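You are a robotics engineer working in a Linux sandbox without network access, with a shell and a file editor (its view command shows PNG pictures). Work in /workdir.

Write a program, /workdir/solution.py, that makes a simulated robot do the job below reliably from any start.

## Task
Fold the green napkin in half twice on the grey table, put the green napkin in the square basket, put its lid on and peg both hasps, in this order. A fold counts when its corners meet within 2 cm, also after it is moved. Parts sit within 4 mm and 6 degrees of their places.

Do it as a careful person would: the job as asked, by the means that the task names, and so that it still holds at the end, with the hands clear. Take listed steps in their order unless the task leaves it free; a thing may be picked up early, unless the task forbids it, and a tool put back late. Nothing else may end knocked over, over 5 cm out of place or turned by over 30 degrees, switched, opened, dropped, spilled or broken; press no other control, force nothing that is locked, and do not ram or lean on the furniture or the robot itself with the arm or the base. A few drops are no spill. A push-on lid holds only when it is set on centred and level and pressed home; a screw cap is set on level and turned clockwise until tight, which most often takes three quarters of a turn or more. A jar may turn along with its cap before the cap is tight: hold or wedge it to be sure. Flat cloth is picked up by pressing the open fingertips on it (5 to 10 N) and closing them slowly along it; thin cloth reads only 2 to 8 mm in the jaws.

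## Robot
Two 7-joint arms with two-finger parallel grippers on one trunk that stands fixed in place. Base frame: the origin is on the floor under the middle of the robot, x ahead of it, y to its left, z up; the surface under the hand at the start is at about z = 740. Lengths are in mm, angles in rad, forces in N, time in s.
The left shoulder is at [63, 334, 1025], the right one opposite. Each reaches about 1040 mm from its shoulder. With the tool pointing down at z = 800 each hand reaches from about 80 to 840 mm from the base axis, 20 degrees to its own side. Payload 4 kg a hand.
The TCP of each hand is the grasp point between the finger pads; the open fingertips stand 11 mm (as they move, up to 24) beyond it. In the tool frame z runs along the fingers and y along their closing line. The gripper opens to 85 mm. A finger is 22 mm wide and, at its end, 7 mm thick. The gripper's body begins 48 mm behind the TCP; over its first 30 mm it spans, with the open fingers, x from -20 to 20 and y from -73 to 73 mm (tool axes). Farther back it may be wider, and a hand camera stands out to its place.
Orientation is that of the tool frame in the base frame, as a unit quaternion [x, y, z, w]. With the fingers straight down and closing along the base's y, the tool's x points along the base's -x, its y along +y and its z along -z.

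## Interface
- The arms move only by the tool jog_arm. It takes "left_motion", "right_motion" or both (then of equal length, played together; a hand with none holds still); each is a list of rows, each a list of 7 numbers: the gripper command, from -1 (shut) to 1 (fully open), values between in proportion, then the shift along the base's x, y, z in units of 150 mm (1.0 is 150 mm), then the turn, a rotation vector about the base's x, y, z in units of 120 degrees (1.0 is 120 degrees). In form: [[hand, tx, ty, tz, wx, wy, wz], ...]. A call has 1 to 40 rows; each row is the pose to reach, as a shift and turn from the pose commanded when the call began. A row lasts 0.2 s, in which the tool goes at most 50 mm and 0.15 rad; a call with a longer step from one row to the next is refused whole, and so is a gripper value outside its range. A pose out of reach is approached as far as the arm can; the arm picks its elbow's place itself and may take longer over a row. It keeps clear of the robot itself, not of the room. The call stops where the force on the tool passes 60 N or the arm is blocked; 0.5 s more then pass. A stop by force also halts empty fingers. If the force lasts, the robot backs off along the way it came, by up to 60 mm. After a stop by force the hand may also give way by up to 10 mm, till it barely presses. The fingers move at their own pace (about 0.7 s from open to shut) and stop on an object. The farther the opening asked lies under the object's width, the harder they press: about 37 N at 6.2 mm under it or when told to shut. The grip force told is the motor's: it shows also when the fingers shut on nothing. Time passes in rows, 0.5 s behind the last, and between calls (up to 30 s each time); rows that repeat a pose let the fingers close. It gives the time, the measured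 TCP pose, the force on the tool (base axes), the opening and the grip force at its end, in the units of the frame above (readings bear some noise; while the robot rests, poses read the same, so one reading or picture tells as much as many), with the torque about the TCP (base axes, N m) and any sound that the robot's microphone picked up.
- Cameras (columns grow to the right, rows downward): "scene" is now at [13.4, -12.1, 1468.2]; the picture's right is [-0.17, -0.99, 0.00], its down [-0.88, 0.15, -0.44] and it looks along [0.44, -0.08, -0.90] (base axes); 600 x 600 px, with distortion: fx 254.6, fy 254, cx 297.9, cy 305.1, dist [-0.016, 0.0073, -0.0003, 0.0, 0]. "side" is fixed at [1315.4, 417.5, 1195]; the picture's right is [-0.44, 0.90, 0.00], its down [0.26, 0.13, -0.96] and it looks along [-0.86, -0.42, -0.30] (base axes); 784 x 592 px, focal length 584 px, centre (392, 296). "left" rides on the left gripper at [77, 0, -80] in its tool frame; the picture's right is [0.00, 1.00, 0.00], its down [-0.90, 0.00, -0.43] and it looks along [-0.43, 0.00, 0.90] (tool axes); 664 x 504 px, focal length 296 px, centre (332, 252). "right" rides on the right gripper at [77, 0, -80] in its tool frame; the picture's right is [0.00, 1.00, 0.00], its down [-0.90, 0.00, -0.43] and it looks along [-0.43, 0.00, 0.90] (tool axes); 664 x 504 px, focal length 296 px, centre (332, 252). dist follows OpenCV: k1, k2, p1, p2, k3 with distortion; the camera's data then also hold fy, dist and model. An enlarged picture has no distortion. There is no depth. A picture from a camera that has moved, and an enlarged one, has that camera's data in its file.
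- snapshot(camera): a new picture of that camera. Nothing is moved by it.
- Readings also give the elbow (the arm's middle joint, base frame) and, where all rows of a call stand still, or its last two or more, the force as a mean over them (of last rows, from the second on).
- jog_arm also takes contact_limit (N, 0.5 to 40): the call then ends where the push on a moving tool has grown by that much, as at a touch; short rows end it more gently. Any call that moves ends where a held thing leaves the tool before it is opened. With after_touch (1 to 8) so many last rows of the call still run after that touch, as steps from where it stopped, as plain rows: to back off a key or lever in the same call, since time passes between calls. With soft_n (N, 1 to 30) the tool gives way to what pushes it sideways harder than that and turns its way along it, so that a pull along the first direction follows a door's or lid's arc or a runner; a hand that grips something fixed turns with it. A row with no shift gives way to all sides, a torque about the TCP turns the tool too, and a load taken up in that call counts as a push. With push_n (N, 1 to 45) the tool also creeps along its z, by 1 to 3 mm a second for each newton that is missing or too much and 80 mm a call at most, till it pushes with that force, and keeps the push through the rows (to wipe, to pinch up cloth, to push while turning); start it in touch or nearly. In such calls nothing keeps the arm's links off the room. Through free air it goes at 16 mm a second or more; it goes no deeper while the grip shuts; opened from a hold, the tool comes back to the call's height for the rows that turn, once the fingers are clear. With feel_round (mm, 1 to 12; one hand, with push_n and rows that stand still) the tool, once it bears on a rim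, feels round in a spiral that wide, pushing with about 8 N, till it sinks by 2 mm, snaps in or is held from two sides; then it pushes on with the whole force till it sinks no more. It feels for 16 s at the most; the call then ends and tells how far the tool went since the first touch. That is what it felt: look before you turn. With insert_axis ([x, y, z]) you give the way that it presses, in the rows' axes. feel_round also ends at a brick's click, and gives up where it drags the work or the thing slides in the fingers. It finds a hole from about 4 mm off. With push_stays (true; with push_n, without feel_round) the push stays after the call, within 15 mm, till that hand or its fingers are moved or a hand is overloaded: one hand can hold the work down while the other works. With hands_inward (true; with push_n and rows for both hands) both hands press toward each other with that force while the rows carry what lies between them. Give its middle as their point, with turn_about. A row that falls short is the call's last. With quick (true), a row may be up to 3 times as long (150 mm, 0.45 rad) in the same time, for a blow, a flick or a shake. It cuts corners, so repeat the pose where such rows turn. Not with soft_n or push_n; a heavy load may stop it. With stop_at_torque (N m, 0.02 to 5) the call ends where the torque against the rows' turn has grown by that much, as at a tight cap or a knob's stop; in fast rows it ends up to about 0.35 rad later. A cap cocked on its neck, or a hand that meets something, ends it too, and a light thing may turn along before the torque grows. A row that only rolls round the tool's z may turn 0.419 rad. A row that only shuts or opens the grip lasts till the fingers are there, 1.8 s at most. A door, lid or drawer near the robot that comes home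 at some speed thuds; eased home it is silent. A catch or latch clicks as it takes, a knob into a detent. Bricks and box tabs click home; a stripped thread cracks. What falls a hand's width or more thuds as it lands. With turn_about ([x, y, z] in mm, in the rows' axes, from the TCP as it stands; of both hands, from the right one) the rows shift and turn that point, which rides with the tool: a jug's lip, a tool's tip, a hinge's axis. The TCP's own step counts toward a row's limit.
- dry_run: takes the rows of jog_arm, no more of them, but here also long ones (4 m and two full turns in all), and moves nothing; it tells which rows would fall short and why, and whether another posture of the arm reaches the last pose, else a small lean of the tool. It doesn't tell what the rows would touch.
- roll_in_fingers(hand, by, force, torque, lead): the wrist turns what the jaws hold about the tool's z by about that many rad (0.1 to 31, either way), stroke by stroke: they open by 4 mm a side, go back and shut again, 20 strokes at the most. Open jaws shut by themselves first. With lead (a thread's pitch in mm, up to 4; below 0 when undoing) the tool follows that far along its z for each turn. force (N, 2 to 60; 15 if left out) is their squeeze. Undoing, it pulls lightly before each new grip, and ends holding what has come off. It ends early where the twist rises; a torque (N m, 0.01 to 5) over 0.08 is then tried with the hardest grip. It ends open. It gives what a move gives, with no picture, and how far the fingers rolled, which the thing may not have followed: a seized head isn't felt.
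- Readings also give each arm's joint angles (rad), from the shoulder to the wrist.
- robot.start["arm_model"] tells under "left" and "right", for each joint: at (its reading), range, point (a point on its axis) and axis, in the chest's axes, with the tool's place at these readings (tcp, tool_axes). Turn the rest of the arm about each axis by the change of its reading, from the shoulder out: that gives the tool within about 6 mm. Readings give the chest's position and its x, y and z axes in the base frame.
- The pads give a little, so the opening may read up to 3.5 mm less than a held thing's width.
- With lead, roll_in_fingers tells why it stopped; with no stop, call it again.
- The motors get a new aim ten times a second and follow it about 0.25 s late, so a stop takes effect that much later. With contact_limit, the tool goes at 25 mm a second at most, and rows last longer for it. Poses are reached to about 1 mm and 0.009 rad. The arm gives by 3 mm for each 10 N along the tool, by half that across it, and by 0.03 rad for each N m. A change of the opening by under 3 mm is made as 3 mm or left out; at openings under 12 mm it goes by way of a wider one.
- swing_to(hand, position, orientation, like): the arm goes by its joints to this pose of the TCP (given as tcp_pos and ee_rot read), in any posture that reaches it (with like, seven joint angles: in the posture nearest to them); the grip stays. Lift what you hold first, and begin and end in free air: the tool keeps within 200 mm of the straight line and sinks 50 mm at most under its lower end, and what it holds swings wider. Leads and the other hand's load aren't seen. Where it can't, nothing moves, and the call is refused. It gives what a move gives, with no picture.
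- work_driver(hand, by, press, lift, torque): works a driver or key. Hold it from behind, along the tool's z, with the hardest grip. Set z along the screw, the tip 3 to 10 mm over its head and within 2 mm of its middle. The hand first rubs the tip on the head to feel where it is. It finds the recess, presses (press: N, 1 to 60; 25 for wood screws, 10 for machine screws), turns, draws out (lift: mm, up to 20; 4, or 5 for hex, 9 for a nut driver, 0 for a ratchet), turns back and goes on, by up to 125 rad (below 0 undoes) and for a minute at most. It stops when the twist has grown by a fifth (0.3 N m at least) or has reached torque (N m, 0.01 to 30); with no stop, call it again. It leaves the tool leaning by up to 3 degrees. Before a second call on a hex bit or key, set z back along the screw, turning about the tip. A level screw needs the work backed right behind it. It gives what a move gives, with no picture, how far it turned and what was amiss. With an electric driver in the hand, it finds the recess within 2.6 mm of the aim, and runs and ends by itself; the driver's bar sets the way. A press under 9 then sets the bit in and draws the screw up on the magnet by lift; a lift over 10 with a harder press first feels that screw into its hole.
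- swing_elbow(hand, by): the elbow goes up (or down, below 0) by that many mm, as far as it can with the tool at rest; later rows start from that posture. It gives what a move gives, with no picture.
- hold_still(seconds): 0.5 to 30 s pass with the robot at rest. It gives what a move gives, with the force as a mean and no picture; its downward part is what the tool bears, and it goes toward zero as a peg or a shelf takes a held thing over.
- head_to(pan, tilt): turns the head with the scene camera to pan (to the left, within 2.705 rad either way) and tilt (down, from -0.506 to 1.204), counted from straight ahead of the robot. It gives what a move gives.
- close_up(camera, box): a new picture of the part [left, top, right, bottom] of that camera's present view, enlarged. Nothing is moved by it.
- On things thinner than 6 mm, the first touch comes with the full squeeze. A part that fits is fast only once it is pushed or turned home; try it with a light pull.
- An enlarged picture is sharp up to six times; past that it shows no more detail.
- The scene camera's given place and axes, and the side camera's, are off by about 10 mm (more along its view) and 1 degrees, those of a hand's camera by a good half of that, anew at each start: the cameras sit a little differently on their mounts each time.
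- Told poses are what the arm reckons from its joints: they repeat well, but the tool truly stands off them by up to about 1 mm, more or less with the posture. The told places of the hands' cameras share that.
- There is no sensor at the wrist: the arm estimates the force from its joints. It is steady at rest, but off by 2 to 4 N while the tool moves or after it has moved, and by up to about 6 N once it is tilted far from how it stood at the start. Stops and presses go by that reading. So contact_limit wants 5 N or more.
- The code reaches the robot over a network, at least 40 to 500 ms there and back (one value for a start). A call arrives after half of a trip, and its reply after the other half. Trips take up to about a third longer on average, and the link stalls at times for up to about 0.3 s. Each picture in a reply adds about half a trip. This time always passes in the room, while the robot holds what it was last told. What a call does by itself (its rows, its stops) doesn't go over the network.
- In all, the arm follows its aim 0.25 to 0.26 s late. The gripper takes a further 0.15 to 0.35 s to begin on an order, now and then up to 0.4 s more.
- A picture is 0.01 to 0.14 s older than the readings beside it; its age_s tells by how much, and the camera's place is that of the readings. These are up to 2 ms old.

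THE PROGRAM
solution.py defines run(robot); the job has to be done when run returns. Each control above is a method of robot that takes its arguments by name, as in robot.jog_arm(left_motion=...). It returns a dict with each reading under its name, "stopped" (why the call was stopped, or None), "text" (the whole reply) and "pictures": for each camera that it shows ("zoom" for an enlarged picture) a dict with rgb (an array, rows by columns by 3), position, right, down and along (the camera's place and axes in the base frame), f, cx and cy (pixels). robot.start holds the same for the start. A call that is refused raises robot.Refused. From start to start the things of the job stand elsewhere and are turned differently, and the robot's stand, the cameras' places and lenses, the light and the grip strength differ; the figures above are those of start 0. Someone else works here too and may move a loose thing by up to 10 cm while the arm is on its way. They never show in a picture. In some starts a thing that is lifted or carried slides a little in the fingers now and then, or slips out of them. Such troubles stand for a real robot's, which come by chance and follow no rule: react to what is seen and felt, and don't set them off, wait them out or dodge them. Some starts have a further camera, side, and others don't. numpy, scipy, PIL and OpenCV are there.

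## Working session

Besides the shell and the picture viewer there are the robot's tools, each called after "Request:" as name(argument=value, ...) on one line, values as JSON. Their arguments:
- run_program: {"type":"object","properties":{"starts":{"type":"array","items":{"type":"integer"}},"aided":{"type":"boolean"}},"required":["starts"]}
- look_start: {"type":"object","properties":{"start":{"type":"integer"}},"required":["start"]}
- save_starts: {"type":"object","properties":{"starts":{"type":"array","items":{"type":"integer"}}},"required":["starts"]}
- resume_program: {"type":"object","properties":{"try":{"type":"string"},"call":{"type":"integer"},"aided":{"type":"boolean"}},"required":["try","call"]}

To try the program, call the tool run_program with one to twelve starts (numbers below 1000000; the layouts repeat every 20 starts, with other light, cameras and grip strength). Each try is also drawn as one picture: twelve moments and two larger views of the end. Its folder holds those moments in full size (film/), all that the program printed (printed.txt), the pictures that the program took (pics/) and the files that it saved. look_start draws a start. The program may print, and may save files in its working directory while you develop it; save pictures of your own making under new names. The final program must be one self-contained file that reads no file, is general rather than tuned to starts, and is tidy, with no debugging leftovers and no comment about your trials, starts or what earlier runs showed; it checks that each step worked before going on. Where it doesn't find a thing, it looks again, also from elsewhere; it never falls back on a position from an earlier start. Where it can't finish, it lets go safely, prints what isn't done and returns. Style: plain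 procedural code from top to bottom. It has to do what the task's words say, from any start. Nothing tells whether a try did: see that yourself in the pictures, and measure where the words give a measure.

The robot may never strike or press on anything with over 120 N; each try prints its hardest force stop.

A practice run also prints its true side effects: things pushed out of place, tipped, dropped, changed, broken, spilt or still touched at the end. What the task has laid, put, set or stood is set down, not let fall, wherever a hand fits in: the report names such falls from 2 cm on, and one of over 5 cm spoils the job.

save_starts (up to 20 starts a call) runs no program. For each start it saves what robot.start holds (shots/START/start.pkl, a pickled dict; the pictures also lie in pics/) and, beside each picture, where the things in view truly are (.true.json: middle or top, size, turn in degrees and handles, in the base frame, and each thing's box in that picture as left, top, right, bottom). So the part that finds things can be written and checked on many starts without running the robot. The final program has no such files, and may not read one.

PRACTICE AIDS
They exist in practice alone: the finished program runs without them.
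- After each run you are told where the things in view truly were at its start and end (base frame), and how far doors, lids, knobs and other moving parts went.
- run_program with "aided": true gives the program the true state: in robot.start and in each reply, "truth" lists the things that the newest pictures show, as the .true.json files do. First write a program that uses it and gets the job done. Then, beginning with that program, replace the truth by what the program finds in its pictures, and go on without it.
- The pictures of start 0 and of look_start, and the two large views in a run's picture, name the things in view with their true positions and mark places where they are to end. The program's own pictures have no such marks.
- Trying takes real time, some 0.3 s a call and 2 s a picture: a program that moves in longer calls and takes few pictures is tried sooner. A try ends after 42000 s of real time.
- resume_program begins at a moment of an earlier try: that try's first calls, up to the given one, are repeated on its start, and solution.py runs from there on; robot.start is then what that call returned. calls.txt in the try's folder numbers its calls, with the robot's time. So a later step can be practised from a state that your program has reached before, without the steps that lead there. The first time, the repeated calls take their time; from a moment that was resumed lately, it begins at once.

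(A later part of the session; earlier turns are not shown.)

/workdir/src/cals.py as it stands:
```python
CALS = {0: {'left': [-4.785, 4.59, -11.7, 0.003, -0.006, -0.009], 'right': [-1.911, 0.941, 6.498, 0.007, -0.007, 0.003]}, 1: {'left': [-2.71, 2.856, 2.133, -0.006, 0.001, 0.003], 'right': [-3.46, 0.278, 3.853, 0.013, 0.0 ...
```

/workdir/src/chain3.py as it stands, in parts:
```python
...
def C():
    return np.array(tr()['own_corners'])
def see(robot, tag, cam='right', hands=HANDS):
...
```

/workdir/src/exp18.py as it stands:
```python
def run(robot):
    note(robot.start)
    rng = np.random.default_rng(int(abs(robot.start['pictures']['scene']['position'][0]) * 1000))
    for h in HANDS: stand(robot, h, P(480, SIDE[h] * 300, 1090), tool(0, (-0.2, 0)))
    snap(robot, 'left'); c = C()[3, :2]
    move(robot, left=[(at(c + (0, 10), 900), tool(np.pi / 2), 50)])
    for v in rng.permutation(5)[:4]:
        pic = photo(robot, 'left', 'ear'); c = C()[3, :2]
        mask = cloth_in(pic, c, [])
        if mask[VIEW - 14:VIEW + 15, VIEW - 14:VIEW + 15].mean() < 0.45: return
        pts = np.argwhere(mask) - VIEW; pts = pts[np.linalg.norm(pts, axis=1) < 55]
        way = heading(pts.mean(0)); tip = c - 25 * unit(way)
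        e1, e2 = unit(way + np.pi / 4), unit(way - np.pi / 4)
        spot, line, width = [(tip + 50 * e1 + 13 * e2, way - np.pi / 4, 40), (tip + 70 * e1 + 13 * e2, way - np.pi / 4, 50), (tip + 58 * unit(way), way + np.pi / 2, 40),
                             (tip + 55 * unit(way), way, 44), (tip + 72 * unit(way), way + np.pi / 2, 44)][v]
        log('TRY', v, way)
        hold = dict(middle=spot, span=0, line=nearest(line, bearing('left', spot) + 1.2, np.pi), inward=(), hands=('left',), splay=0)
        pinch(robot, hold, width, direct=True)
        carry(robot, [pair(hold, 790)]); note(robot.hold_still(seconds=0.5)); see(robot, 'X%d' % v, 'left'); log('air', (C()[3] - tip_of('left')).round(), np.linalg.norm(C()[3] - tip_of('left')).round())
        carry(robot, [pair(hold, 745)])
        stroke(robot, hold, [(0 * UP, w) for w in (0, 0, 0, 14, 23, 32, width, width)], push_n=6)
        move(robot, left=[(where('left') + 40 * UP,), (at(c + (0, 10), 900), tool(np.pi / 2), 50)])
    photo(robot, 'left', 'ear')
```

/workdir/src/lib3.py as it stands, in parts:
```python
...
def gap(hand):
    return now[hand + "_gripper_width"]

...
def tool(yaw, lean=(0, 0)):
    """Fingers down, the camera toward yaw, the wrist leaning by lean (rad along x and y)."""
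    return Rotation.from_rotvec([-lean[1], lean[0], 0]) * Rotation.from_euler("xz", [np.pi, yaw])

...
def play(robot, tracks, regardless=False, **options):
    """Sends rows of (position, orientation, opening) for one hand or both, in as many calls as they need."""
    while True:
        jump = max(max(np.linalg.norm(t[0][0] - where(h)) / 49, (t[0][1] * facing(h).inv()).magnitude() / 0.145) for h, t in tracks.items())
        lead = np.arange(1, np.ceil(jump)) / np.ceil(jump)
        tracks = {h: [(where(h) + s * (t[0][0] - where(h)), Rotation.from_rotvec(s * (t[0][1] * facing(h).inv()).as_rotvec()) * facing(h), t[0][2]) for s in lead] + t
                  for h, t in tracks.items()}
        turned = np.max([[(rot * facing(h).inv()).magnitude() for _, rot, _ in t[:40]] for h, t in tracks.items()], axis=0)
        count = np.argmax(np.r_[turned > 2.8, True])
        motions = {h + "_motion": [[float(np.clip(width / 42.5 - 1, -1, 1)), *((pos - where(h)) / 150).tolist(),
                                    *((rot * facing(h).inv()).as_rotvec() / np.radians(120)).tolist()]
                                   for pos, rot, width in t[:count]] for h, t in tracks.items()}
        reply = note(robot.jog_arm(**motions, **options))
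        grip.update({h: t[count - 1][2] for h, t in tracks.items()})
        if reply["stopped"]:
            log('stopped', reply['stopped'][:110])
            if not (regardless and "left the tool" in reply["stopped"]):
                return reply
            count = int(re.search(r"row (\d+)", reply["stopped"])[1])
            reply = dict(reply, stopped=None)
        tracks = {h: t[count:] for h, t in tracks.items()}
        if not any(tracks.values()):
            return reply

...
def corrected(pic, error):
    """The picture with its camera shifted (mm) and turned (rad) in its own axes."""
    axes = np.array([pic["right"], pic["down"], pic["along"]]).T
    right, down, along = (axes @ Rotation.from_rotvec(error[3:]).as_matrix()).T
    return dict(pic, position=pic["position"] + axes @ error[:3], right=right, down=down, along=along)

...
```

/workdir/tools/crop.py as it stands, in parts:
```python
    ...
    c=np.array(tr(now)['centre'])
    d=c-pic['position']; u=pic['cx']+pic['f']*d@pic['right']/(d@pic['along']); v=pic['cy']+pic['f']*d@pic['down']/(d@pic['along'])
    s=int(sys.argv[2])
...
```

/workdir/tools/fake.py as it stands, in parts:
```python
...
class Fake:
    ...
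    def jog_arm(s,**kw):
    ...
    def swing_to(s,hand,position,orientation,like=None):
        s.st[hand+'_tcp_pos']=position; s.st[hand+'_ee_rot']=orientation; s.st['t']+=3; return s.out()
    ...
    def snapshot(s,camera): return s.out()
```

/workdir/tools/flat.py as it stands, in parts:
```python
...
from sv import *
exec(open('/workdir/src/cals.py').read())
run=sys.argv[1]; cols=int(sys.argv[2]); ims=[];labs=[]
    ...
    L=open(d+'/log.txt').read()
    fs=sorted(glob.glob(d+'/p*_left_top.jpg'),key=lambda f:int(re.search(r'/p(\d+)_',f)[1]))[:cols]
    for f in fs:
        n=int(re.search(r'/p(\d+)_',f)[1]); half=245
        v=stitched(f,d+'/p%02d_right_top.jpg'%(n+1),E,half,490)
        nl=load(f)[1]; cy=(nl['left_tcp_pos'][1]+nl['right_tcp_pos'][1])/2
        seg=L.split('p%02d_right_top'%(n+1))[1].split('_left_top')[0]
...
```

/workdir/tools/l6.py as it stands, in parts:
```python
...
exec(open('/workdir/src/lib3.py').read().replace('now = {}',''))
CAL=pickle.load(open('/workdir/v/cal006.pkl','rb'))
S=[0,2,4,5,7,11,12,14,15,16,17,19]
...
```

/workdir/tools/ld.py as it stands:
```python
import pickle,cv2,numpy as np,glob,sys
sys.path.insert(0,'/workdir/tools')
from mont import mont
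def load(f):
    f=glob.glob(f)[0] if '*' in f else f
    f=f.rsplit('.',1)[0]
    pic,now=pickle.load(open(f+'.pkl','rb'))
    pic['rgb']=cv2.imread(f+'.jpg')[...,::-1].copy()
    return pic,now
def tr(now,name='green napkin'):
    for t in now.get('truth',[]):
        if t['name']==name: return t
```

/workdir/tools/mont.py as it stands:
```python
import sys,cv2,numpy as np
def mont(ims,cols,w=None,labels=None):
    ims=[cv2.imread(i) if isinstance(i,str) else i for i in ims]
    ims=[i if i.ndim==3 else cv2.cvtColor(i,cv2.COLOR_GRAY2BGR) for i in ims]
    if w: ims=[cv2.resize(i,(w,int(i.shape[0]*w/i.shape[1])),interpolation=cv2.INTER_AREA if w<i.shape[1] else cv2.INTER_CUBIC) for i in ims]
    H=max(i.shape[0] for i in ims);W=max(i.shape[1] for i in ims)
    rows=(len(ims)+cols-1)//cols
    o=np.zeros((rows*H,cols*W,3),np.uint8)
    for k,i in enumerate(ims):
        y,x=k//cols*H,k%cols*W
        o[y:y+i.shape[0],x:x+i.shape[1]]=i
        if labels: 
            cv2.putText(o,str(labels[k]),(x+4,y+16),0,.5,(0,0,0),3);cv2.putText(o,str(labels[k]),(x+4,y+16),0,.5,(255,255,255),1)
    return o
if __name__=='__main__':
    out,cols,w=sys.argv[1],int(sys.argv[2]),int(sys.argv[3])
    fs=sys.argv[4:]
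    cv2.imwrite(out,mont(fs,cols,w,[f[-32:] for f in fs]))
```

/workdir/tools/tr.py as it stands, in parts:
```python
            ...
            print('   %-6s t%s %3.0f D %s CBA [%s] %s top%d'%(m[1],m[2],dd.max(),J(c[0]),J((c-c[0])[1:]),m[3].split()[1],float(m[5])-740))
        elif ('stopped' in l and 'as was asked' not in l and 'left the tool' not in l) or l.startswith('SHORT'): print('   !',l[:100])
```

View /workdir/v/a.jpg

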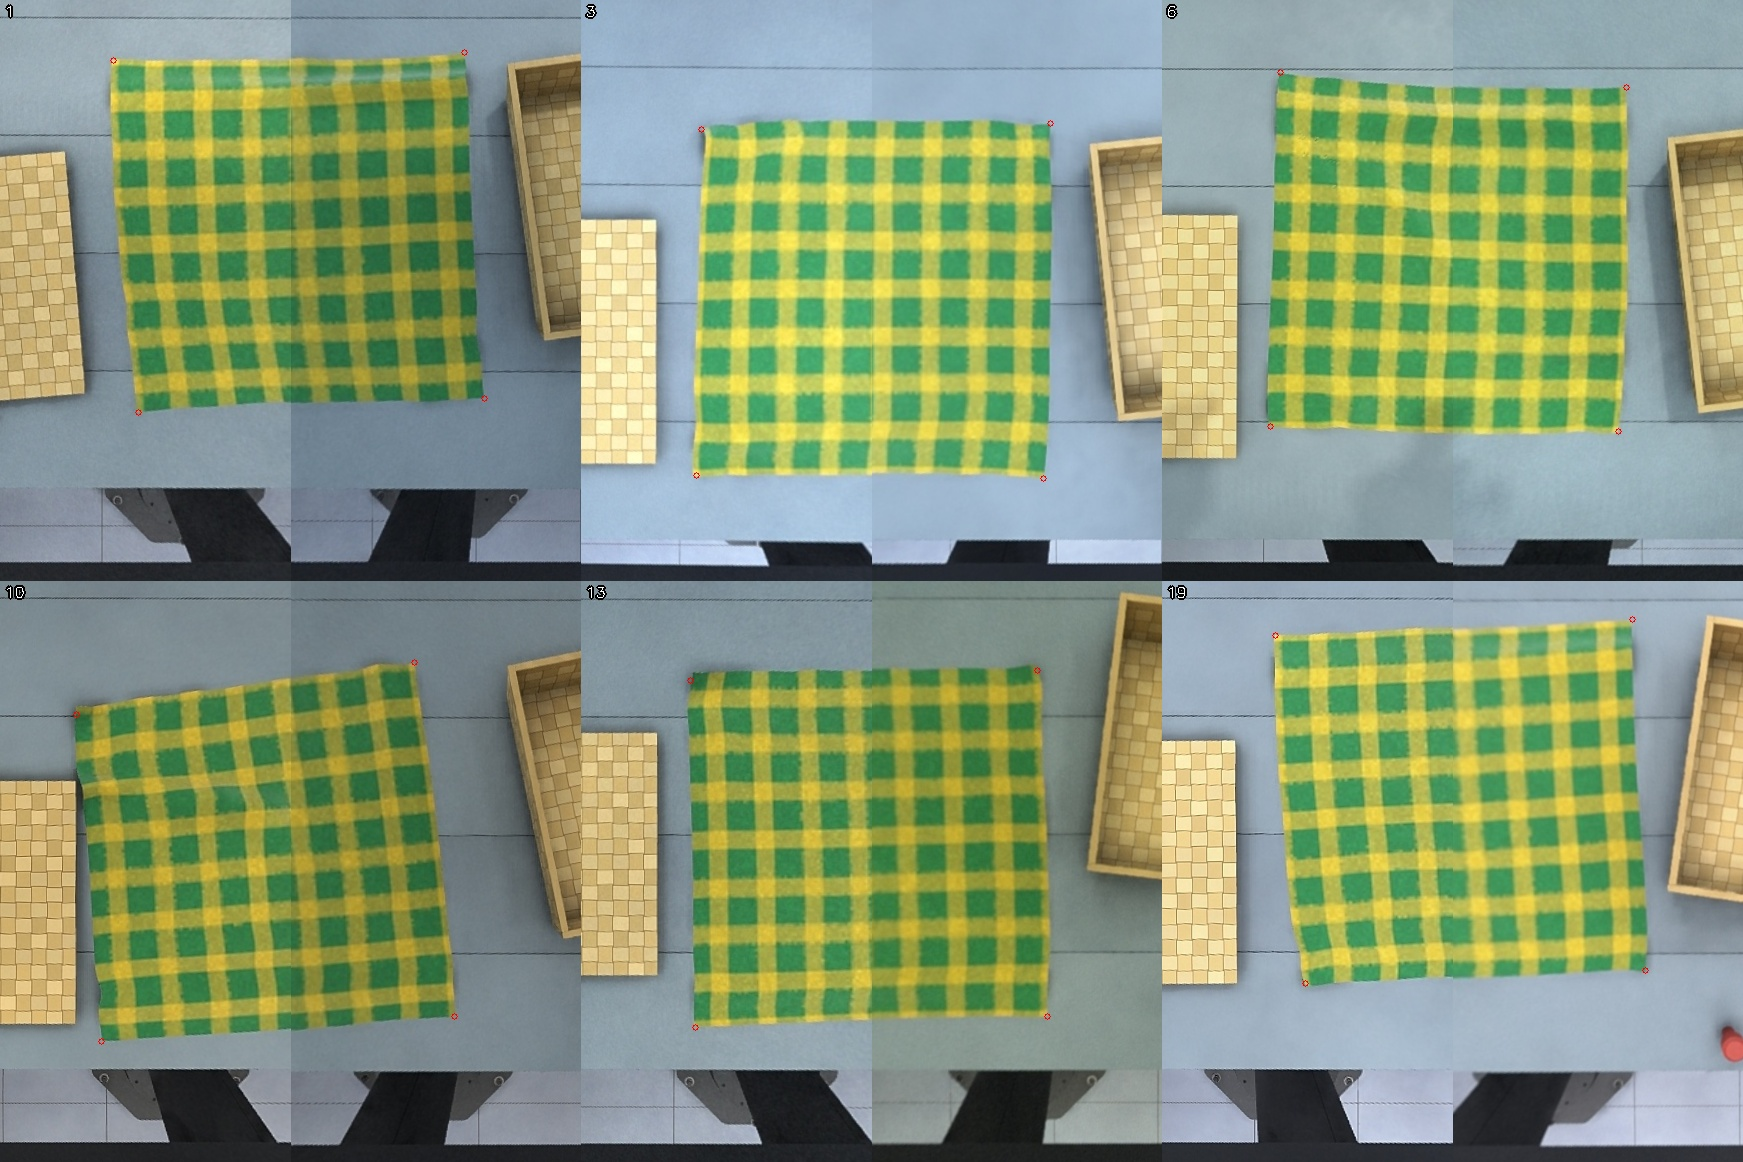

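```bash
mkdir -p /workdir/prog; cd /workdir/prog; cat > a_base.py <<'E'
"""Folds the green napkin twice, puts it in the square basket, puts the lid on and pegs both hasps.

Lengths are in mm in the base frame. The hand cameras do all the finding.
"""
import re

import cv2
import numpy as np
from scipy.ndimage import map_coordinates
from scipy.optimize import least_squares
from scipy.spatial.transform import Rotation

HANDS = ("left", "right")
SIDE = {"left": 1, "right": -1}
SHOULDER = {"left": np.array([60.0, 335.0, 1025.0]), "right": np.array([60.0, -335.0, 1025.0])}
UP = np.array([0.0, 0.0, 1.0])
TIP = 24.3            # from the TCP to the shut fingertips
WRIST = 309.5         # from the TCP back to the wrist's middle
TABLE_Z = 740.0
LID_Z = 752.0         # top of the lid on the table
RIM_Z = 800.0         # top of the basket
SHUT_Z = 804.0        # top of the lid on the basket
BASKET = 236.0        # side of the basket and of its lid
HASP = 135.0          # from their middle to a hasp's hole
NAPKIN = 352.0
CHECK = 47.5          # period of the napkin's pattern
CHECK_SHIFT = 14.75   # from the middle of a green check to the napkin's middle, either way
CORNERS = np.array([[1, 1], [1, -1], [-1, -1], [-1, 1]])  # far left, far right, near right, near left

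now = {}
grip = {"left": 85.0, "right": 85.0}
camera = {hand: dict(error=np.zeros(6), white=None) for hand in HANDS}
scene = {}
dice = np.random.default_rng(1)


class Failed(Exception):
    """A step that can't be finished."""


# ---------------------------------------------------------------- geometry

def at(xy, z):
    return np.array([xy[0], xy[1], z], float)


def unit(angle):
    return np.array([np.cos(angle), np.sin(angle)])


def axes_of(yaw):
    """Rows: the way along yaw and the way to its left."""
    return np.array([unit(yaw), unit(yaw + np.pi / 2)])


def heading(v):
    return np.arctan2(v[1], v[0])


def length(v):
    return np.linalg.norm(v, axis=-1)


def nearest(value, to, period):
    return to + (value - to + period / 2) % period - period / 2


def rectangle(centre, yaw, long, wide):
    return centre + CORNERS * (long / 2, wide / 2) @ axes_of(yaw)


def outlines(thing):
    """The square of the basket or the lid, and the strip that takes in its hasps."""
    return [rectangle(*thing, BASKET, BASKET), rectangle(*thing, 2 * HASP + 34, 44)]


def inside(polygon, point):
    """How far the point lies inside the polygon; below 0 outside."""
    return cv2.pointPolygonTest(polygon.astype(np.float32), tuple(map(float, point)), True)


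def area(polygon):
    return cv2.contourArea(polygon.astype(np.float32))


# ---------------------------------------------------------------- moving

def note(reply):
    now.update({key: value for key, value in reply.items() if key != "pictures"})
    return reply


def where(hand):
    return np.array(now[hand + "_tcp_pos"], float)


def facing(hand):
    return Rotation.from_quat(now[hand + "_ee_rot"])


def gap(hand):
    return now[hand + "_gripper_width"]


def tip_of(hand):
    return where(hand) + TIP * facing(hand).apply(UP)


def yaw_of(hand):
    return heading(facing(hand).apply([1, 0, 0]))


def leaning(lean):
    return Rotation.from_rotvec([-lean[1], lean[0], 0])


def tool(yaw, lean=(0, 0)):
    """Fingers down, the camera toward yaw, the wrist leaning by lean (rad along x and y)."""
    return leaning(lean) * Rotation.from_euler("xz", [np.pi, yaw])


def bearing(hand, xy):
    return heading(xy[:2] - SHOULDER[hand][:2])


def reaches(hand, pos, rot):
    return 272 < length(pos - WRIST * rot.apply(UP) - SHOULDER[hand]) < 718


def pose(hand, tip, rot):
    """The pose with the shut fingertips at tip, leaning from rot only as far as the arm's reach needs."""
    wrist = tip - (TIP + WRIST) * rot.apply(UP) - SHOULDER[hand]
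    away = unit(heading(wrist)) * (1 if length(wrist) < 500 else -1)
    for extra in np.arange(0, 1.2, 0.03):
        leant = leaning(extra * away) * rot
        if reaches(hand, tip - TIP * leant.apply(UP), leant):
            break
    return tip - TIP * leant.apply(UP), leant


def play(robot, tracks, cloth=False, **options):
    """Sends rows of (position, orientation, opening) for one hand or both, in as many calls as they need.

    Cloth that sags in the jaws reads like a thing that has left them, so with cloth that stop is passed over.
    """
    while True:
        for_first = [max(length(t[0][0] - where(h)) / 49, (t[0][1] * facing(h).inv()).magnitude() / 0.145) for h, t in tracks.items()]
        shares = np.linspace(0, 1, int(max(for_first)) + 2)[1:-1]
        for hand, track in tracks.items():
            pos, rot, width = track[0]
            turn = (rot * facing(hand).inv()).as_rotvec()
            track[:0] = [(where(hand) + s * (pos - where(hand)), Rotation.from_rotvec(s * turn) * facing(hand), width) for s in shares]
        turned = np.max([[(rot * facing(h).inv()).magnitude() for _, rot, _ in t[:40]] for h, t in tracks.items()], axis=0)
        count = np.argmax(np.r_[turned > 2.8, True])
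        motions = {hand + "_motion": [[float(np.clip(width / 42.5 - 1, -1, 1)), *((pos - where(hand)) / 150).tolist(),
                                       *((rot * facing(hand).inv()).as_rotvec() / np.radians(120)).tolist()]
                                      for pos, rot, width in track[:count]] for hand, track in tracks.items()}
        stopped = note(robot.jog_arm(**motions, **options))["stopped"]
        grip.update({hand: track[count - 1][2] for hand, track in tracks.items()})
        if stopped: log('stopped', stopped[:120])  #D
        if stopped and not (cloth and "left the tool" in stopped):
            return stopped
        if stopped:
            count = int(re.search(r"row (\d+)", stopped)[1])
        tracks = {hand: track[count:] for hand, track in tracks.items()}
        if not any(tracks.values()):
            return None


def move(robot, speed=230.0, **goals):
    """Goes through each hand's list of (position, orientation, opening); None or nothing keeps a value.

    The hands turn the way round that their wrists allow. Gives the reason of a stop, else None.
    """
    options = {key: goals.pop(key) for key in list(goals) if key not in HANDS}
    state = {hand: (where(hand), facing(hand), grip[hand]) for hand in goals}
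    tracks = {hand: [] for hand in goals}
    for leg in zip(*goals.values()):
        ends, turns, rows = {}, {}, 1
        for hand, goal in zip(goals, leg):
            ends[hand] = tuple(old if new is None else new for old, new in zip(state[hand], (*goal, None, None)))
            easy = tool(bearing(hand, (state[hand][0] + ends[hand][0]) / 2))
            turns[hand] = easy, (state[hand][1] * easy.inv()).as_rotvec(), (ends[hand][1] * easy.inv()).as_rotvec()
            rows = max(rows, length(ends[hand][0] - state[hand][0]) / (0.2 * speed), length(turns[hand][2] - turns[hand][1]) / 0.135)
        for hand, (easy, a, b) in turns.items():
            for s in np.linspace(0, 1, int(np.ceil(rows)) + 1)[1:]:
                tracks[hand].append((state[hand][0] + s * (ends[hand][0] - state[hand][0]), Rotation.from_rotvec(a + s * (b - a)) * easy, ends[hand][2]))
        state = ends
    stopped = play(robot, tracks, **options)
    short(state, stopped, options)  #D
    return stopped


def stand_ready(robot, hand):
    """Swings the arm up over the table, elbow high, which is the posture that all later moves start from."""
    pos, rot = np.array([480.0, SIDE[hand] * 260, 1090]), tool(0, (-0.2, 0))
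    like = [-SIDE[hand] * bearing(hand, pos), 0.4, 0, 1.5, 0, 1.25, 0]
    try:
        note(robot.swing_to(hand=hand, position=pos.tolist(), orientation=rot.as_quat().tolist(), like=like))
    except robot.Refused:
        move(robot, **{hand: [(pos, rot)]})


def step_aside(robot, hand):
    move(robot, **{hand: [(at(where(hand), max(where(hand)[2], 930)),), (at((480, scene["lane"] + SIDE[hand] * 380), 1030), tool(0))]})


# ---------------------------------------------------------------- seeing

def corrected(pic, error):
    """The picture with its camera shifted (mm) and turned (rad) in its own axes."""
    axes = np.array([pic["right"], pic["down"], pic["along"]]).T
    right, down, along = (axes @ Rotation.from_rotvec(error[3:]).as_matrix()).T
    return dict(pic, position=pic["position"] + axes @ error[:3], right=right, down=down, along=along)


def white_in(pic):
    """The colour that the grey table has in this picture."""
    rgb = pic["rgb"][:290].reshape(-1, 3) + 3.0
    ratios = rgb / rgb[:, 1:2]
    return np.median(ratios[(rgb[:, 1] > 70) & (np.abs(ratios - (0.93, 1, 1.05)) < 0.2).all(1)], axis=0)


def photo(robot, hand):
    pic = note(robot.snapshot(camera=hand))["pictures"][hand]
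    keep(pic, hand)  #D
    if camera[hand]["white"] is None:
        camera[hand]["white"] = white_in(pic)
    return dict(corrected(pic, camera[hand]["error"]), white=camera[hand]["white"])


def look_down(robot, hand, xy, z, yaw=0.0):
    """A picture from straight above xy, which the open fingers leave free."""
    move(robot, **{hand: [pose(hand, at(xy - 55 * unit(yaw), z - TIP), tool(yaw, -0.2 * unit(yaw))) + (85,)]})
    return photo(robot, hand)


def project(pic, points):
    d = points - pic["position"]
    depth = np.maximum(d @ pic["along"], 1)
    return np.stack([pic["cx"] + pic["f"] * (d @ pic["right"]) / depth, pic["cy"] + pic["f"] * (d @ pic["down"]) / depth], -1)


def on_plane(pic, uv, z):
    rays = np.outer(uv[:, 0] - pic["cx"], pic["right"]) + np.outer(uv[:, 1] - pic["cy"], pic["down"]) + pic["f"] * np.asarray(pic["along"])
    return (pic["position"] + rays * ((z - pic["position"][2]) / rays[:, 2])[:, None])[:, :2]


def top_view(pic, centre, half, z, step=1.0, yaw=0.0):
    """The picture laid on the level z round centre: rows along yaw, columns to its left."""
    steps = np.arange(-half, half + step / 2, step)
    xy = centre + np.stack(np.meshgrid(steps, steps, indexing="ij"), -1) @ axes_of(yaw)
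    uv = project(pic, np.dstack([xy, np.full(xy.shape[:2], z)])).astype(np.float32) - 0.5
    return cv2.remap(pic["rgb"], uv[..., 0], uv[..., 1], cv2.INTER_LINEAR)


def tints(pic, *view):
    """Red and blue against green in a top view; both are 1 for the table and for whatever is too dark to tell."""
    rgb = (cv2.GaussianBlur(top_view(pic, *view).astype(np.float32), (0, 0), 1) + 3) / pic["white"]
    lit = rgb.max(2) > 28
    return np.where(lit, rgb[..., 0] / rgb[..., 1], 1), np.where(lit, rgb[..., 2] / rgb[..., 1], 1)


def disc(radius):
    return cv2.getStructuringElement(cv2.MORPH_ELLIPSE, (2 * radius + 1, 2 * radius + 1))


def opened(mask, radius):
    return cv2.morphologyEx(mask.astype(np.uint8), cv2.MORPH_OPEN, disc(radius))


def paint(shape, polygons):
    mask = np.zeros(shape, np.uint8)
    for polygon in polygons:
        cv2.fillConvexPoly(mask, cv2.convexHull(np.round(polygon[:, ::-1]).astype(np.int32)), 1)
    return mask


def patches(mask, centre, step=1.0):
    """The outlines in the mask of a top view, the largest first."""
    contours = cv2.findContours(mask.astype(np.uint8), cv2.RETR_EXTERNAL, cv2.CHAIN_APPROX_NONE)[0]
    return sorted((centre + (c[:, 0, ::-1] - (len(mask) - 1) / 2) * step for c in contours), key=area, reverse=True)


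def mount_error(pics, centre, z):
    """The shift and turn of a hand camera with which its pictures of a flat patterned thing agree best."""
    sift = cv2.SIFT_create(1500, contrastThreshold=0.01)
    found = []
    for pic in pics:
        keys, looks = sift.detectAndCompute(cv2.cvtColor(top_view(pic, centre, 200, z, 0.8), cv2.COLOR_RGB2GRAY), None)
        xy = (np.array([key.pt[::-1] for key in keys]) - 0.25) * 0.8 - 200 + centre
        uv = project(pic, np.c_[xy, np.full(len(xy), z)])
        seen = (uv > 8).all(1) & (uv < (656, 295)).all(1)
        found.append((uv[seen], xy[seen], looks[seen]))
    pairs = []
    for i, j in zip(*np.tril_indices(len(pics), -1)):
        best = cv2.BFMatcher().knnMatch(found[i][2], found[j][2], k=2)
        a, b = np.array([(p.queryIdx, p.trainIdx) for p, q in best if p.distance < 0.75 * q.distance], int).reshape(-1, 2).T
        near = length(found[i][1][a] - found[j][1][b]) < 45
        pairs.append((i, j, found[i][0][a[near]], found[j][0][b[near]]))

    def misses(error):
        cams = [corrected(pic, error) for pic in pics]
        return np.concatenate([(on_plane(cams[i], a, z) - on_plane(cams[j], b, z)).ravel() for i, j, a, b in pairs])

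    error = np.zeros(6)
    for scale in (6, 2, 0.5):
        error = least_squares(misses, error, loss="cauchy", f_scale=scale, x_scale=[1, 1, 1, 0.003, 0.003, 0.003]).x
    agree = length(misses(error).reshape(-1, 2)) < 1.5
    log('CAL', error.round(3).tolist(), agree.sum(), len(agree))  #D
    return error if agree.sum() > 60 and agree.mean() > 0.5 else None
E
cat > b_see.py <<'E'


# ---------------------------------------------------------------- finding the basket, the lid and the pegs

def is_tan(red, blue):
    return (red > 1.05) & (red < 1.8) & (blue > 0.48) & (blue < 0.83)


def is_brown(red, blue):
    return (red > 1.3) & (red < 1.85) & (red + blue > 2.1)


def plaited_in(pic, guess, top):
    """Fits a plaited square at the level top. Gives its (middle, way to a hasp), its side and the share of its edge seen."""
    red, blue = tints(pic, guess, 320, top)
    tan = cv2.GaussianBlur(is_tan(red, blue).astype(np.float32), (0, 0), 2.5)
    best = -np.inf
    for yaw in np.radians(np.arange(0, 90, 3)):
        inner, edge, outer = (paint((131, 131), [rectangle(65, yaw, side / 3, side / 3)]).astype(np.float32) for side in (190, BASKET, 275))
        scores = cv2.matchTemplate(tan[2::3, 2::3], 2 * edge - inner - outer, cv2.TM_CCORR)
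        if scores.max() > best:
            best, fit = scores.max(), [*(3 * np.array(np.unravel_index(scores.argmax(), scores.shape)) + 197), yaw, BASKET]

    def misses(fit):
        along = np.r_[-110:-25:4, 26:111:4]
        points = np.concatenate([fit[:2] + np.c_[np.full(len(along), fit[3] / 2), along] @ axes_of(fit[2] + k * np.pi / 2) for k in range(4)])
        return map_coordinates(tan, points.T, order=1) - 0.5

    fit = least_squares(misses, fit, loss="cauchy", f_scale=0.15, x_scale=[1, 1, 0.01, 1]).x
    brown = is_brown(red, blue)
    hasps = [(paint(brown.shape, [rectangle(fit[:2], yaw, 2 * HASP + 34, 34)]) & brown).sum() for yaw in (fit[2], fit[2] + np.pi / 2)]
    yaw = nearest(fit[2] + np.argmax(hasps) * np.pi / 2, 0, np.pi)
    return (guess + fit[:2] - 320, yaw), fit[3], np.mean(np.abs(misses(fit)) < 0.25)


def middle_of(patch):
    moments = cv2.moments(patch.astype(np.float32))
    return np.array([moments["m10"], moments["m01"]]) / moments["m00"]


def knob_in(pic, guess, z):
    """The middle of the round brown patch that has plaiting all round it, or None."""
    red, blue = tints(pic, guess, 160, z, 0.5)
    for patch in patches(opened(is_brown(red, blue), 8), guess, 0.5):
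        if 250 < area(patch) < 1300:
            ring = 2 * (middle_of(patch) + 34 * unit(np.arange(0, 2 * np.pi, 0.2)).T - guess + 160)
            if map_coordinates(is_tan(red, blue).astype(float), ring.T, order=0).mean() > 0.85:
                return middle_of(patch)
    return None


def pegs_in(pic, centre, half, z):
    """For each red peg, the middle of its head at the level z and the way from there to the end of its shank."""
    red, blue = tints(pic, centre, half, z, 0.5)
    pegs = []
    for patch in patches(opened((red > 1.8) & (blue > 0.72), 4), centre, 0.5):
        if 250 < area(patch) < 1300:
            points = middle_of(patch) + np.mgrid[-20:20:0.7, -20:20:0.7].reshape(2, -1).T
            depths = np.array([inside(patch, point) for point in points])
            head = points[depths > depths.max() - 1].mean(0)
            reach = length(patch - head)
            pegs.append((head, patch[reach > reach.max() - 2].mean(0) - head))
    return pegs


# ---------------------------------------------------------------- finding the napkin

def cloth_in(pic, centre, half, z):
    """The green checks and the yellow stripes between them in a top view."""
    red, blue = tints(pic, centre, half, z)
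    green = opened((red < 0.68) & (blue < 0.93), 1)
    yellow = blue < np.where(red > 1.1, 0.5, 0.68)
    return (green > 0) | (yellow & (cv2.dilate(green, disc(26)) > 0))


def edge_line(rim, a, b):
    """A point and the direction of the outline's straight edge that runs from near a to near b."""
    along, across = axes_of(heading(b - a))
    near = rim[((rim - a) @ along > 25) & ((rim - b) @ along < -25) & (np.abs((rim - a) @ across) < 25)]
    if len(near) < 20:
        return a, along
    vx, vy, x, y = cv2.fitLine(near.astype(np.float32), cv2.DIST_HUBER, 1, 0.01, 0.01).ravel()
    return np.array([x, y]), np.array([vx, vy])


def crossing(a, b):
    return a[0] + a[1] * np.linalg.lstsq(np.c_[a[1], -b[1]], b[0] - a[0], rcond=None)[0][0]


def corners_of(rim, ahead=0.0):
    """The corners of a four-sided outline, in the order of CORNERS for one who looks along ahead."""
    centre, size, angle = cv2.minAreaRect(rim.astype(np.float32))
    yaw = nearest(np.radians(angle), ahead, np.pi / 2)
    box = rectangle(np.array(centre), yaw, *(size if abs(np.cos(yaw - np.radians(angle))) > 0.5 else size[::-1]))
    edges = [edge_line(rim, box[i - 1], box[i]) for i in range(4)]
    return np.array([crossing(edges[i], edges[(i + 1) % 4]) for i in range(4)])


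def lie_of(corners):
    """The way from the near edge to the far one."""
    ahead, left = CORNERS.T @ corners
    return heading(ahead + (left[1], -left[0]))


def on_pattern(pic, guess, yaw, spot, pattern, z):
    """Finds a spot of the napkin, counted from its middle along yaw and across, by the checks beside it.

    The checks repeat, so the guess must be right within half of their period. Gives the place and their contrast.
    """
    count = 48
    wave = np.exp(2j * np.pi * (np.arange(count) - (count - 1) / 2) / count)
    inset = 34 * spot / (NAPKIN / 2)
    for _ in range(2):
        red = tints(pic, guess - inset @ axes_of(yaw), CHECK * (count - 1) / count / 2, z, CHECK / count, yaw)[0]
        stripes = -np.array([red.mean(1) @ wave, red.mean(0) @ wave]) / count
        green = np.angle(stripes) * CHECK / (2 * np.pi) - inset
        guess = guess + nearest(green + pattern + spot, 0, CHECK) @ axes_of(yaw)
    return guess, np.abs(stripes).min()
E
cat > /workdir/tools/off.py <<'E'
import sys; sys.path.insert(0,'/workdir/tools')
from ld import *
log=lambda *a:None
for f in ('a_base','b_see'): exec(open(f'/workdir/prog/{f}.py').read())
exec(open('/workdir/src/cals.py').read())
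CAL6=pickle.load(open('/workdir/v/cal006.pkl','rb')); S6=[0,2,4,5,7,11,12,14,15,16,17,19]
J=lambda a,n=0:str((np.round(a,n) if n else np.round(a).astype(int)).tolist()).replace(' ','')
def files(run,s,pat): return sorted(glob.glob(f'/workdir/runs/{run}_start{s}/p*{pat}.jpg'),key=lambda f:int(f.split('/')[-1][1:].split('_')[0]))
def get(run,s,pat,n=0):
    f=files(run,s,pat)[n]; pic,st=load(f); h='left' if '_left_' in f else 'right'
    e=CAL6[s,h] if run=='006' else np.array(CALS[s][h])
    return dict(corrected(pic,e),white=white_in(load(files(run,s,h+'_*')[0])[0])),st
E
cat > /tmp/t1.py <<'E'
exec(open('/workdir/tools/off.py').read())
import time
for s in S6:
    o=[]
    for pat,name,top in (('left_first','plaited lid',752),('right_first','plaited basket',800),('left_cal3','plaited lid',752),('right_cal3','plaited basket',800),('right_end','plaited lid',804)):
        pic,st=get('006',s,pat); t=tr(st,name); c=np.array(t['centre'][:2])
        t0=time.time(); (m,y),side,q=plaited_in(pic,c+(60,-50),top)
        o.append('%s %.1f° %.1f q%.2f'%(J(m-c,1),np.degrees(nearest(y-np.radians(t['yaw']+90),0,np.pi)),side,q))
    print(s,' | '.join(o),'%.2fs'%(time.time()-t0))
for s in S6:
    o=[]
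    for pat,z in (('left_first',775),('left_cal1',775),('left_knob',775),('right_knob',775),('right_end',827)):
        pic,st=get('006',s,pat); c=np.array(tr(st,'plaited lid')['centre'][:2]); k=knob_in(pic,c+(30,20),z); o.append('-' if k is None else J(k-c,1))
    o.append('|')
    for pat,n,z in (('right_first',0,777),('right_peg',0,777),('right_peg',1,777),('right_end',0,820)):
        pic,st=get('006',s,pat,n); T=[np.array(t['centre'][:2]) for t in st['truth'] if t['name']=='basket peg']
        t0=time.time()
        for h,w in pegs_in(pic,pic['position'][:2]-(60,0),220,z):
            o.append((J(min((h-t for t in T),key=length),1) if T else '?')+'L%d'%length(w))
        o.append('|')
    print(s,' '.join(o),'%.2fs'%(time.time()-t0))
E
python /tmp/t1.py
```

```text
0 [0.3,0.4] 0.2° 238.6 q1.00 | [-0.1,0.1] 0.1° 238.5 q1.00 | [0.1,1.0] 0.2° 238.4 q1.00 | [-0.1,-0.3] 0.1° 238.3 q0.97 | [0.4,-0.9] 0.2° 237.0 q0.94 0.09s
2 [0.7,2.7] -0.7° 235.6 q0.68 | [-0.4,2.3] -1.0° 237.9 q1.00 | [-0.7,0.2] -0.7° 235.8 q0.74 | [0.5,0.0] -1.1° 238.4 q0.99 | [0.6,-0.0] -1.1° 237.2 q0.96 0.09s
4 [1.2,2.4] -0.7° 238.1 q0.95 | [-0.4,-0.0] 0.7° 237.8 q1.00 | [-0.7,2.4] -0.7° 236.9 q0.99 | [0.0,-0.1] 0.7° 237.4 q1.00 | [0.8,-0.4] 0.7° 236.4 q0.93 0.09s
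5 [0.6,-1.1] 0.1° 238.8 q1.00 | [-1.1,0.5] -0.6° 238.1 q0.94 | [0.4,-1.3] 0.2° 238.4 q1.00 | [0.4,-0.6] -0.7° 238.1 q1.00 | [0.1,-0.3] -0.4° 236.6 q0.91 0.09s
7 [0.2,-0.4] 0.3° 238.2 q1.00 | [0.6,1.1] 0.0° 238.0 q1.00 | [0.0,0.7] 0.4° 237.6 q0.95 | [0.7,0.6] 0.1° 237.6 q1.00 | [0.6,0.2] 0.3° 236.3 q0.97 0.09s
11 [2.2,3.5] -0.3° 239.1 q1.00 | [0.3,0.3] -1.3° 238.6 q1.00 | [0.1,2.3] -0.3° 238.0 q1.00 | [0.2,-0.8] -1.3° 238.5 q0.95 | [0.1,-0.7] -0.6° 237.6 q0.95 0.09s
12 [0.6,0.2] -0.4° 239.4 q1.00 | [-0.9,-1.8] -0.2° 238.0 q0.89 | [-0.4,0.9] -0.4° 238.7 q1.00 | [-0.6,-1.0] -0.2° 237.8 q1.00 | [-0.5,-0.8] -0.4° 236.9 q0.91 0.09s
14 [2.9,-0.3] -0.7° 238.7 q1.00 | [-0.6,-0.2] -0.8° 238.3 q1.00 | [1.7,-1.0] -0.7° 238.1 q1.00 | [0.4,-0.6] -0.8° 238.6 q0.99 | [0.2,-1.0] -0.9° 237.9 q0.97 0.10s
15 [-0.6,-0.6] 0.7° 238.5 q0.90 | [0.3,1.6] -0.1° 239.4 q0.98 | [-1.1,1.2] 0.6° 238.7 q1.00 | [0.1,0.7] -0.2° 239.1 q0.98 | [0.9,1.4] -0.4° 238.0 q0.95 0.10s
16 [0.3,-0.8] -0.3° 239.7 q0.99 | [-0.6,-0.7] 0.5° 238.4 q1.00 | [-0.8,0.1] -0.3° 238.8 q0.98 | [-0.1,0.2] 0.5° 238.6 q1.00 | [0.6,0.4] 1.5° 237.4 q0.97 0.09s
17 [0.2,-1.9] 0.3° 239.1 q0.97 | [-0.4,-0.8] 0.4° 238.8 q1.00 | [-0.7,-1.4] 0.3° 238.1 q1.00 | [-0.6,-1.0] 0.3° 238.6 q1.00 | [-0.7,-0.8] -0.0° 238.2 q0.96 0.10s
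19 [1.1,1.4] 0.2° 237.9 q1.00 | [-0.4,7.1] -0.6° 237.9 q0.72 | [0.6,1.2] 0.3° 237.7 q1.00 | [-0.6,-0.7] -0.6° 237.9 q1.00 | [0.4,-0.3] -0.6° 236.8 q0.95 0.09s
0 [1.2,0.5] [2.1,1.2] [2.4,2.4] [2.5,0.8] [2.0,-0.9] | [3.7,0.1]L21 [2.6,-2.0]L17 | [2.7,3.9]L36 [1.6,0.0]L15 | [1.6,-0.6]L15 | [-16.4,-4.6]L11 [-0.4,0.2]L0 | 0.09s
2 - - - [3.3,0.6] [1.7,-0.6] | [3.7,4.7]L20 | [-0.9,2.8]L40 [2.2,-0.9]L19 | [1.0,-1.3]L16 | [5.5,-5.6]L23 [3.4,-2.5]L0 | 0.09s
4 [2.0,0.6] [1.4,2.0] [1.7,2.5] [1.7,1.2] [1.2,-0.0] | [2.9,0.8]L19 [2.8,-1.2]L17 | [1.4,3.2]L32 [1.1,1.1]L16 | [1.3,1.0]L16 | [0.5,-2.7]L1 [-26.2,33.3]L2 | 0.12s
5 [1.2,-1.1] [3.1,-1.3] [3.7,-1.4] [2.3,0.3] [1.5,-0.7] | [2.1,2.9]L19 [2.6,1.2]L12 | [3.5,2.6]L30 [2.9,-0.6]L15 | [2.3,-1.8]L16 | [0.2,-1.8]L3 [4.0,-0.2]L4 | 0.09s
7 [1.1,-0.3] [2.2,0.6] [2.2,-0.1] [1.9,1.4] [2.0,0.3] | [4.0,0.6]L18 | [3.8,5.9]L42 [2.3,0.5]L19 | [1.5,-0.3]L16 | [-9.0,8.1]L30 [1.4,2.5]L15 | 0.09s
11 [3.6,2.3] [2.4,2.3] [2.0,3.5] [1.9,-0.0] [1.7,-0.8] | [2.0,5.8]L21 [3.6,3.9]L19 | [0.3,3.0]L33 [2.2,-0.4]L19 | [1.4,-1.1]L19 | [1.6,-3.5]L2 [2.4,2.3]L0 | 0.09s
12 [1.0,-1.1] [2.0,0.9] [1.8,-0.3] [1.4,-0.4] [0.7,-0.6] | [0.1,1.4]L12 [1.6,-0.6]L12 | [-0.6,3.9]L33 [0.5,-0.8]L15 | [0.4,-0.9]L15 | [3.6,0.3]L2 [-8.5,20.4]L26 | 0.09s
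14 [3.6,-1.2] [3.6,-1.1] [4.2,-1.4] [1.7,0.6] [1.2,-1.0] | [0.3,4.9]L20 [2.3,3.0]L13 | [0.4,2.1]L31 [1.8,-0.8]L16 | [1.8,-1.0]L16 | [-1.0,-2.0]L15 [-0.6,0.8]L1 | 0.09s
15 [0.4,-1.5] [0.7,1.3] [0.6,1.7] [1.9,0.8] [2.1,0.9] | [2.0,4.0]L21 [3.5,2.5]L19 | [1.4,5.7]L35 [2.7,1.8]L18 | [1.5,-0.4]L18 | [1.1,3.5]L3 [6.9,6.0]L12 | 0.10s
16 [1.9,-2.6] [1.4,0.5] [2.2,-0.4] [-0.0,1.7] [2.0,0.9] | [1.9,-4.1]L20 [3.7,-3.4]L20 | [1.2,1.5]L16 | [1.2,1.8]L19 | [69.2,-7.0]L25 | 0.09s
17 [2.1,-3.8] [1.8,-1.4] [2.0,-0.1] [-0.6,-0.7] [1.0,-0.6] | | [1.2,3.8]L42 [1.2,0.9]L22 | [0.7,-0.1]L27 | [-0.4,-0.3]L1 | 0.08s
19 [1.5,1.5] [2.5,1.3] [3.1,2.0] [1.6,0.5] [2.0,-0.4] | [2.9,1.7]L18 | [-0.5,1.8]L25 [1.6,-1.4]L18 | [0.7,-0.6]L16 | [-1.0,-1.0]L1 [3.3,-0.0]L2 | 0.09s
```

```bash
cd /workdir; cat > /tmp/t2.py <<'E'
exec(open('/workdir/tools/off.py').read())
pic,st=get('006',2,'left_first'); c=np.array(tr(st,'plaited lid')['centre'][:2]); r,b=tints(pic,c,80,752); print(np.percentile(r,[2,10,50,90]),np.percentile(b,[2,10,50,90]),np.percentile(r-b,[2,10,50]),pic['white'])
def pattern_of(views,corners):
    yaw=lie_of(corners); best=None
    for p in CORNERS*CHECK_SHIFT:
        f=[on_pattern(views[HANDS[int(k[1]<0)]],c,yaw,k*NAPKIN/2,p,743) for c,k in zip(corners,CORNERS)]
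        e=np.abs(np.array([x[0] for x in f])-corners).sum()
        if best is None or e<best[0]: best=e,p,f
    return best
for s in (0,1,3,6,8,10,13,16,19):
    (L,st),(R,_)=get('033',s,'left_top',-1),get('033',s,'right_top',-1)
    centre=np.array([480,(st['left_tcp_pos'][1]+st['right_tcp_pos'][1])/2])
    l,r=cloth_in(L,centre,330,741),cloth_in(R,centre,330,741)
    rim=patches(opened(np.c_[r[:,:330],l[:,330:]],1),centre)[0]; c=corners_of(rim); yaw=lie_of(c)
    T=np.array(tr(st)['own_corners'])[:,:2]; order=[np.argmin(length(T-x)) for x in c]; T=T[order]
    e,p,f=pattern_of(dict(left=L,right=R),c)
    print(s,order,p,'outline',J(c-T),'lattice',J(np.array([x[0] for x in f])-T),J([x[1] for x in f],2))
    mids=[on_pattern(v,(c[i]+c[j])/2,yaw,np.array([0,sg*176.]),p,742)[0] for v,i,j,sg in ((L,0,3,1),(R,1,2,-1))]
    print('    mid-outline',J(mids[0]-(c[0]+c[3])/2),J(mids[1]-(c[1]+c[2])/2),end=' ')
    for pat,k,turn,z in (('left_FOLD1',0,0,745),('left_ROLL*',2,np.pi,748),('left_fold2',2,np.pi,748),('right_fold2',2,np.pi,748)):
        pic,st=get('033',s,pat); t=np.array(tr(st)['own_corners'])[order[k]]
        g,q=on_pattern(pic,t[:2]+(6,-6),turn,CORNERS[k]*176.,p,z); print('|',pat[5:],J(g-t[:2]),'z%d'%t[2],'%.2f'%q,end=' ')
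    print()
E
python /tmp/t2.py
```

```text
[1.03941408 1.04263753 1.04888524 1.08176934] [0.63874529 0.66677529 0.71142304 0.78895965] [0.21223135 0.25551414 0.34009636] [0.95813953 1.         1.01463415]
0 [np.int64(2), np.int64(1), np.int64(0), np.int64(3)] [14.75 14.75] outline [[2,-2],[2,4],[3,-2],[-19,2]] lattice [[0,-3],[0,4],[3,0],[-20,3]] [0.12,0.12,0.12,0.11]
    mid-outline [-3,-2] [-1,-3] | FOLD1 [0,-1] z758 0.09 | ROLL* [0,3] z746 0.10 | fold2 [-3,1] z746 0.12 | _fold2 [6,-8] z746 0.04 
1 [np.int64(0), np.int64(1), np.int64(2), np.int64(3)] [-14.75 -14.75] outline [[-3,6],[-7,0],[2,4],[5,2]] lattice [[-1,2],[4,-1],[2,3],[4,3]] [0.11,0.07,0.13,0.12]
    mid-outline [-2,3] [7,1] | FOLD1 [-1,3] z741 0.11 | ROLL* [0,-1] z741 0.10 | fold2 [-1,-3] z741 0.12 | _fold2 [-1,-9] z741 0.05 
3 [np.int64(3), np.int64(2), np.int64(1), np.int64(0)] [ 14.75 -14.75] outline [[6,-5],[1,-2],[7,-4],[2,2]] lattice [[6,-3],[-1,-1],[5,-1],[1,1]] [0.12,0.12,0.12,0.12]
    mid-outline [0,2] [-2,0] | FOLD1 [-2,0] z741 0.10 | ROLL* [-3,6] z751 0.10 | fold2 [-6,1] z751 0.11 | _fold2 [-7,-2] z751 0.10 
6 [np.int64(2), np.int64(1), np.int64(0), np.int64(3)] [14.75 14.75] outline [[-9,2],[-6,-1],[-2,-3],[0,3]] lattice [[-5,2],[-3,0],[0,-1],[2,2]] [0.11,0.12,0.12,0.12]
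    mid-outline [4,-1] [1,-1] | FOLD1 [-4,3] z747 0.10 | ROLL* [1,8] z745 0.10 | fold2 [-2,4] z745 0.11 | _fold2 [10,31] z745 0.01 
8 [np.int64(2), np.int64(3), np.int64(0), np.int64(1)] [14.75 14.75] outline [[1,4],[1,-2],[0,0],[-23,19]] lattice [[0,0],[-2,-2],[1,0],[-24,17]] [0.13,0.12,0.12,0.08]
    mid-outline [-8,0] [-1,-1] | FOLD1 [-1,1] z748 0.10 | ROLL* [-3,4] z742 0.11 | fold2 [-3,3] z742 0.12 | _fold2 [-5,-2] z742 0.08 
10 [np.int64(3), np.int64(0), np.int64(1), np.int64(2)] [-14.75  14.75] outline [[6,1],[-1,-1],[1,-3],[1,-2]] lattice [[7,3],[-3,-1],[2,-1],[0,-4]] [0.13,0.12,0.13,0.12]
    mid-outline [2,-2] [-3,-1] | FOLD1 [4,4] z757 0.10 | ROLL* [-3,4] z743 0.11 | fold2 [-4,1] z743 0.12 | _fold2 [-4,-1] z743 0.04 
13 [np.int64(2), np.int64(3), np.int64(0), np.int64(1)] [14.75 14.75] outline [[7,1],[1,-1],[5,-4],[3,-2]] lattice [[5,2],[1,-3],[1,-1],[2,-1]] [0.12,0.12,0.12,0.12]
    mid-outline [-1,-1] [-1,-1] | FOLD1 [6,2] z759 0.10 | ROLL* [1,5] z743 0.11 | fold2 [-2,2] z743 0.12 | _fold2 [-1,-4] z743 0.10 
16 [np.int64(3), np.int64(2), np.int64(1), np.int64(0)] [ 14.75 -14.75] outline [[-3,5],[2,4],[1,0],[5,5]] lattice [[-4,4],[0,5],[1,1],[2,1]] [0.12,0.11,0.12,0.12]
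    mid-outline [-1,0] [1,0] | FOLD1 [-3,5] z741 0.10 | ROLL* [-1,-1] z747 0.10 | fold2 [-3,-2] z747 0.12 | _fold2 [-4,-2] z747 0.09 
19 [np.int64(0), np.int64(1), np.int64(2), np.int64(3)] [-14.75 -14.75] outline [[-1,4],[-5,5],[2,-3],[0,7]] lattice [[-2,1],[1,3],[3,-3],[-1,6]] [0.11,0.1,0.12,0.12]
    mid-outline [-2,1] [3,0] | FOLD1 [0,2] z741 0.10 | ROLL* [13,5] z764 0.09 | fold2 [12,4] z763 0.12 | _fold2 [9,0] z763 0.08 
```

```bash
cd /workdir; cat > /tmp/t3.py <<'E'
exec(open('/workdir/tools/off.py').read())
ims=[];lab=[]
for s,ns in ((0,(-2,-1)),(8,(-3,-2,-1)),(10,(-2,-1)),(9,(-1,))):
  for n in ns:
    (L,st),(R,_)=get('033',s,'left_top',n),get('033',s,'right_top',n)
    centre=np.array([480,(st['left_tcp_pos'][1]+st['right_tcp_pos'][1])/2])
    T=np.array(tr(st)['own_corners']); t=T[1 if s==8 else 3]
    im=top_view(L if t[1]>centre[1] else R,t[:2],70,741,0.35)[::-1,::-1,::-1].copy(); cv2.circle(im,(200,200),4,(0,0,255),1); ims.append(im); lab.append(f'{s} {n} z{t[2]}')
cv2.imwrite('/workdir/v/a.jpg',mont(ims,4,None,lab))
E
python /tmp/t3.py
```

```text
(no output)
```

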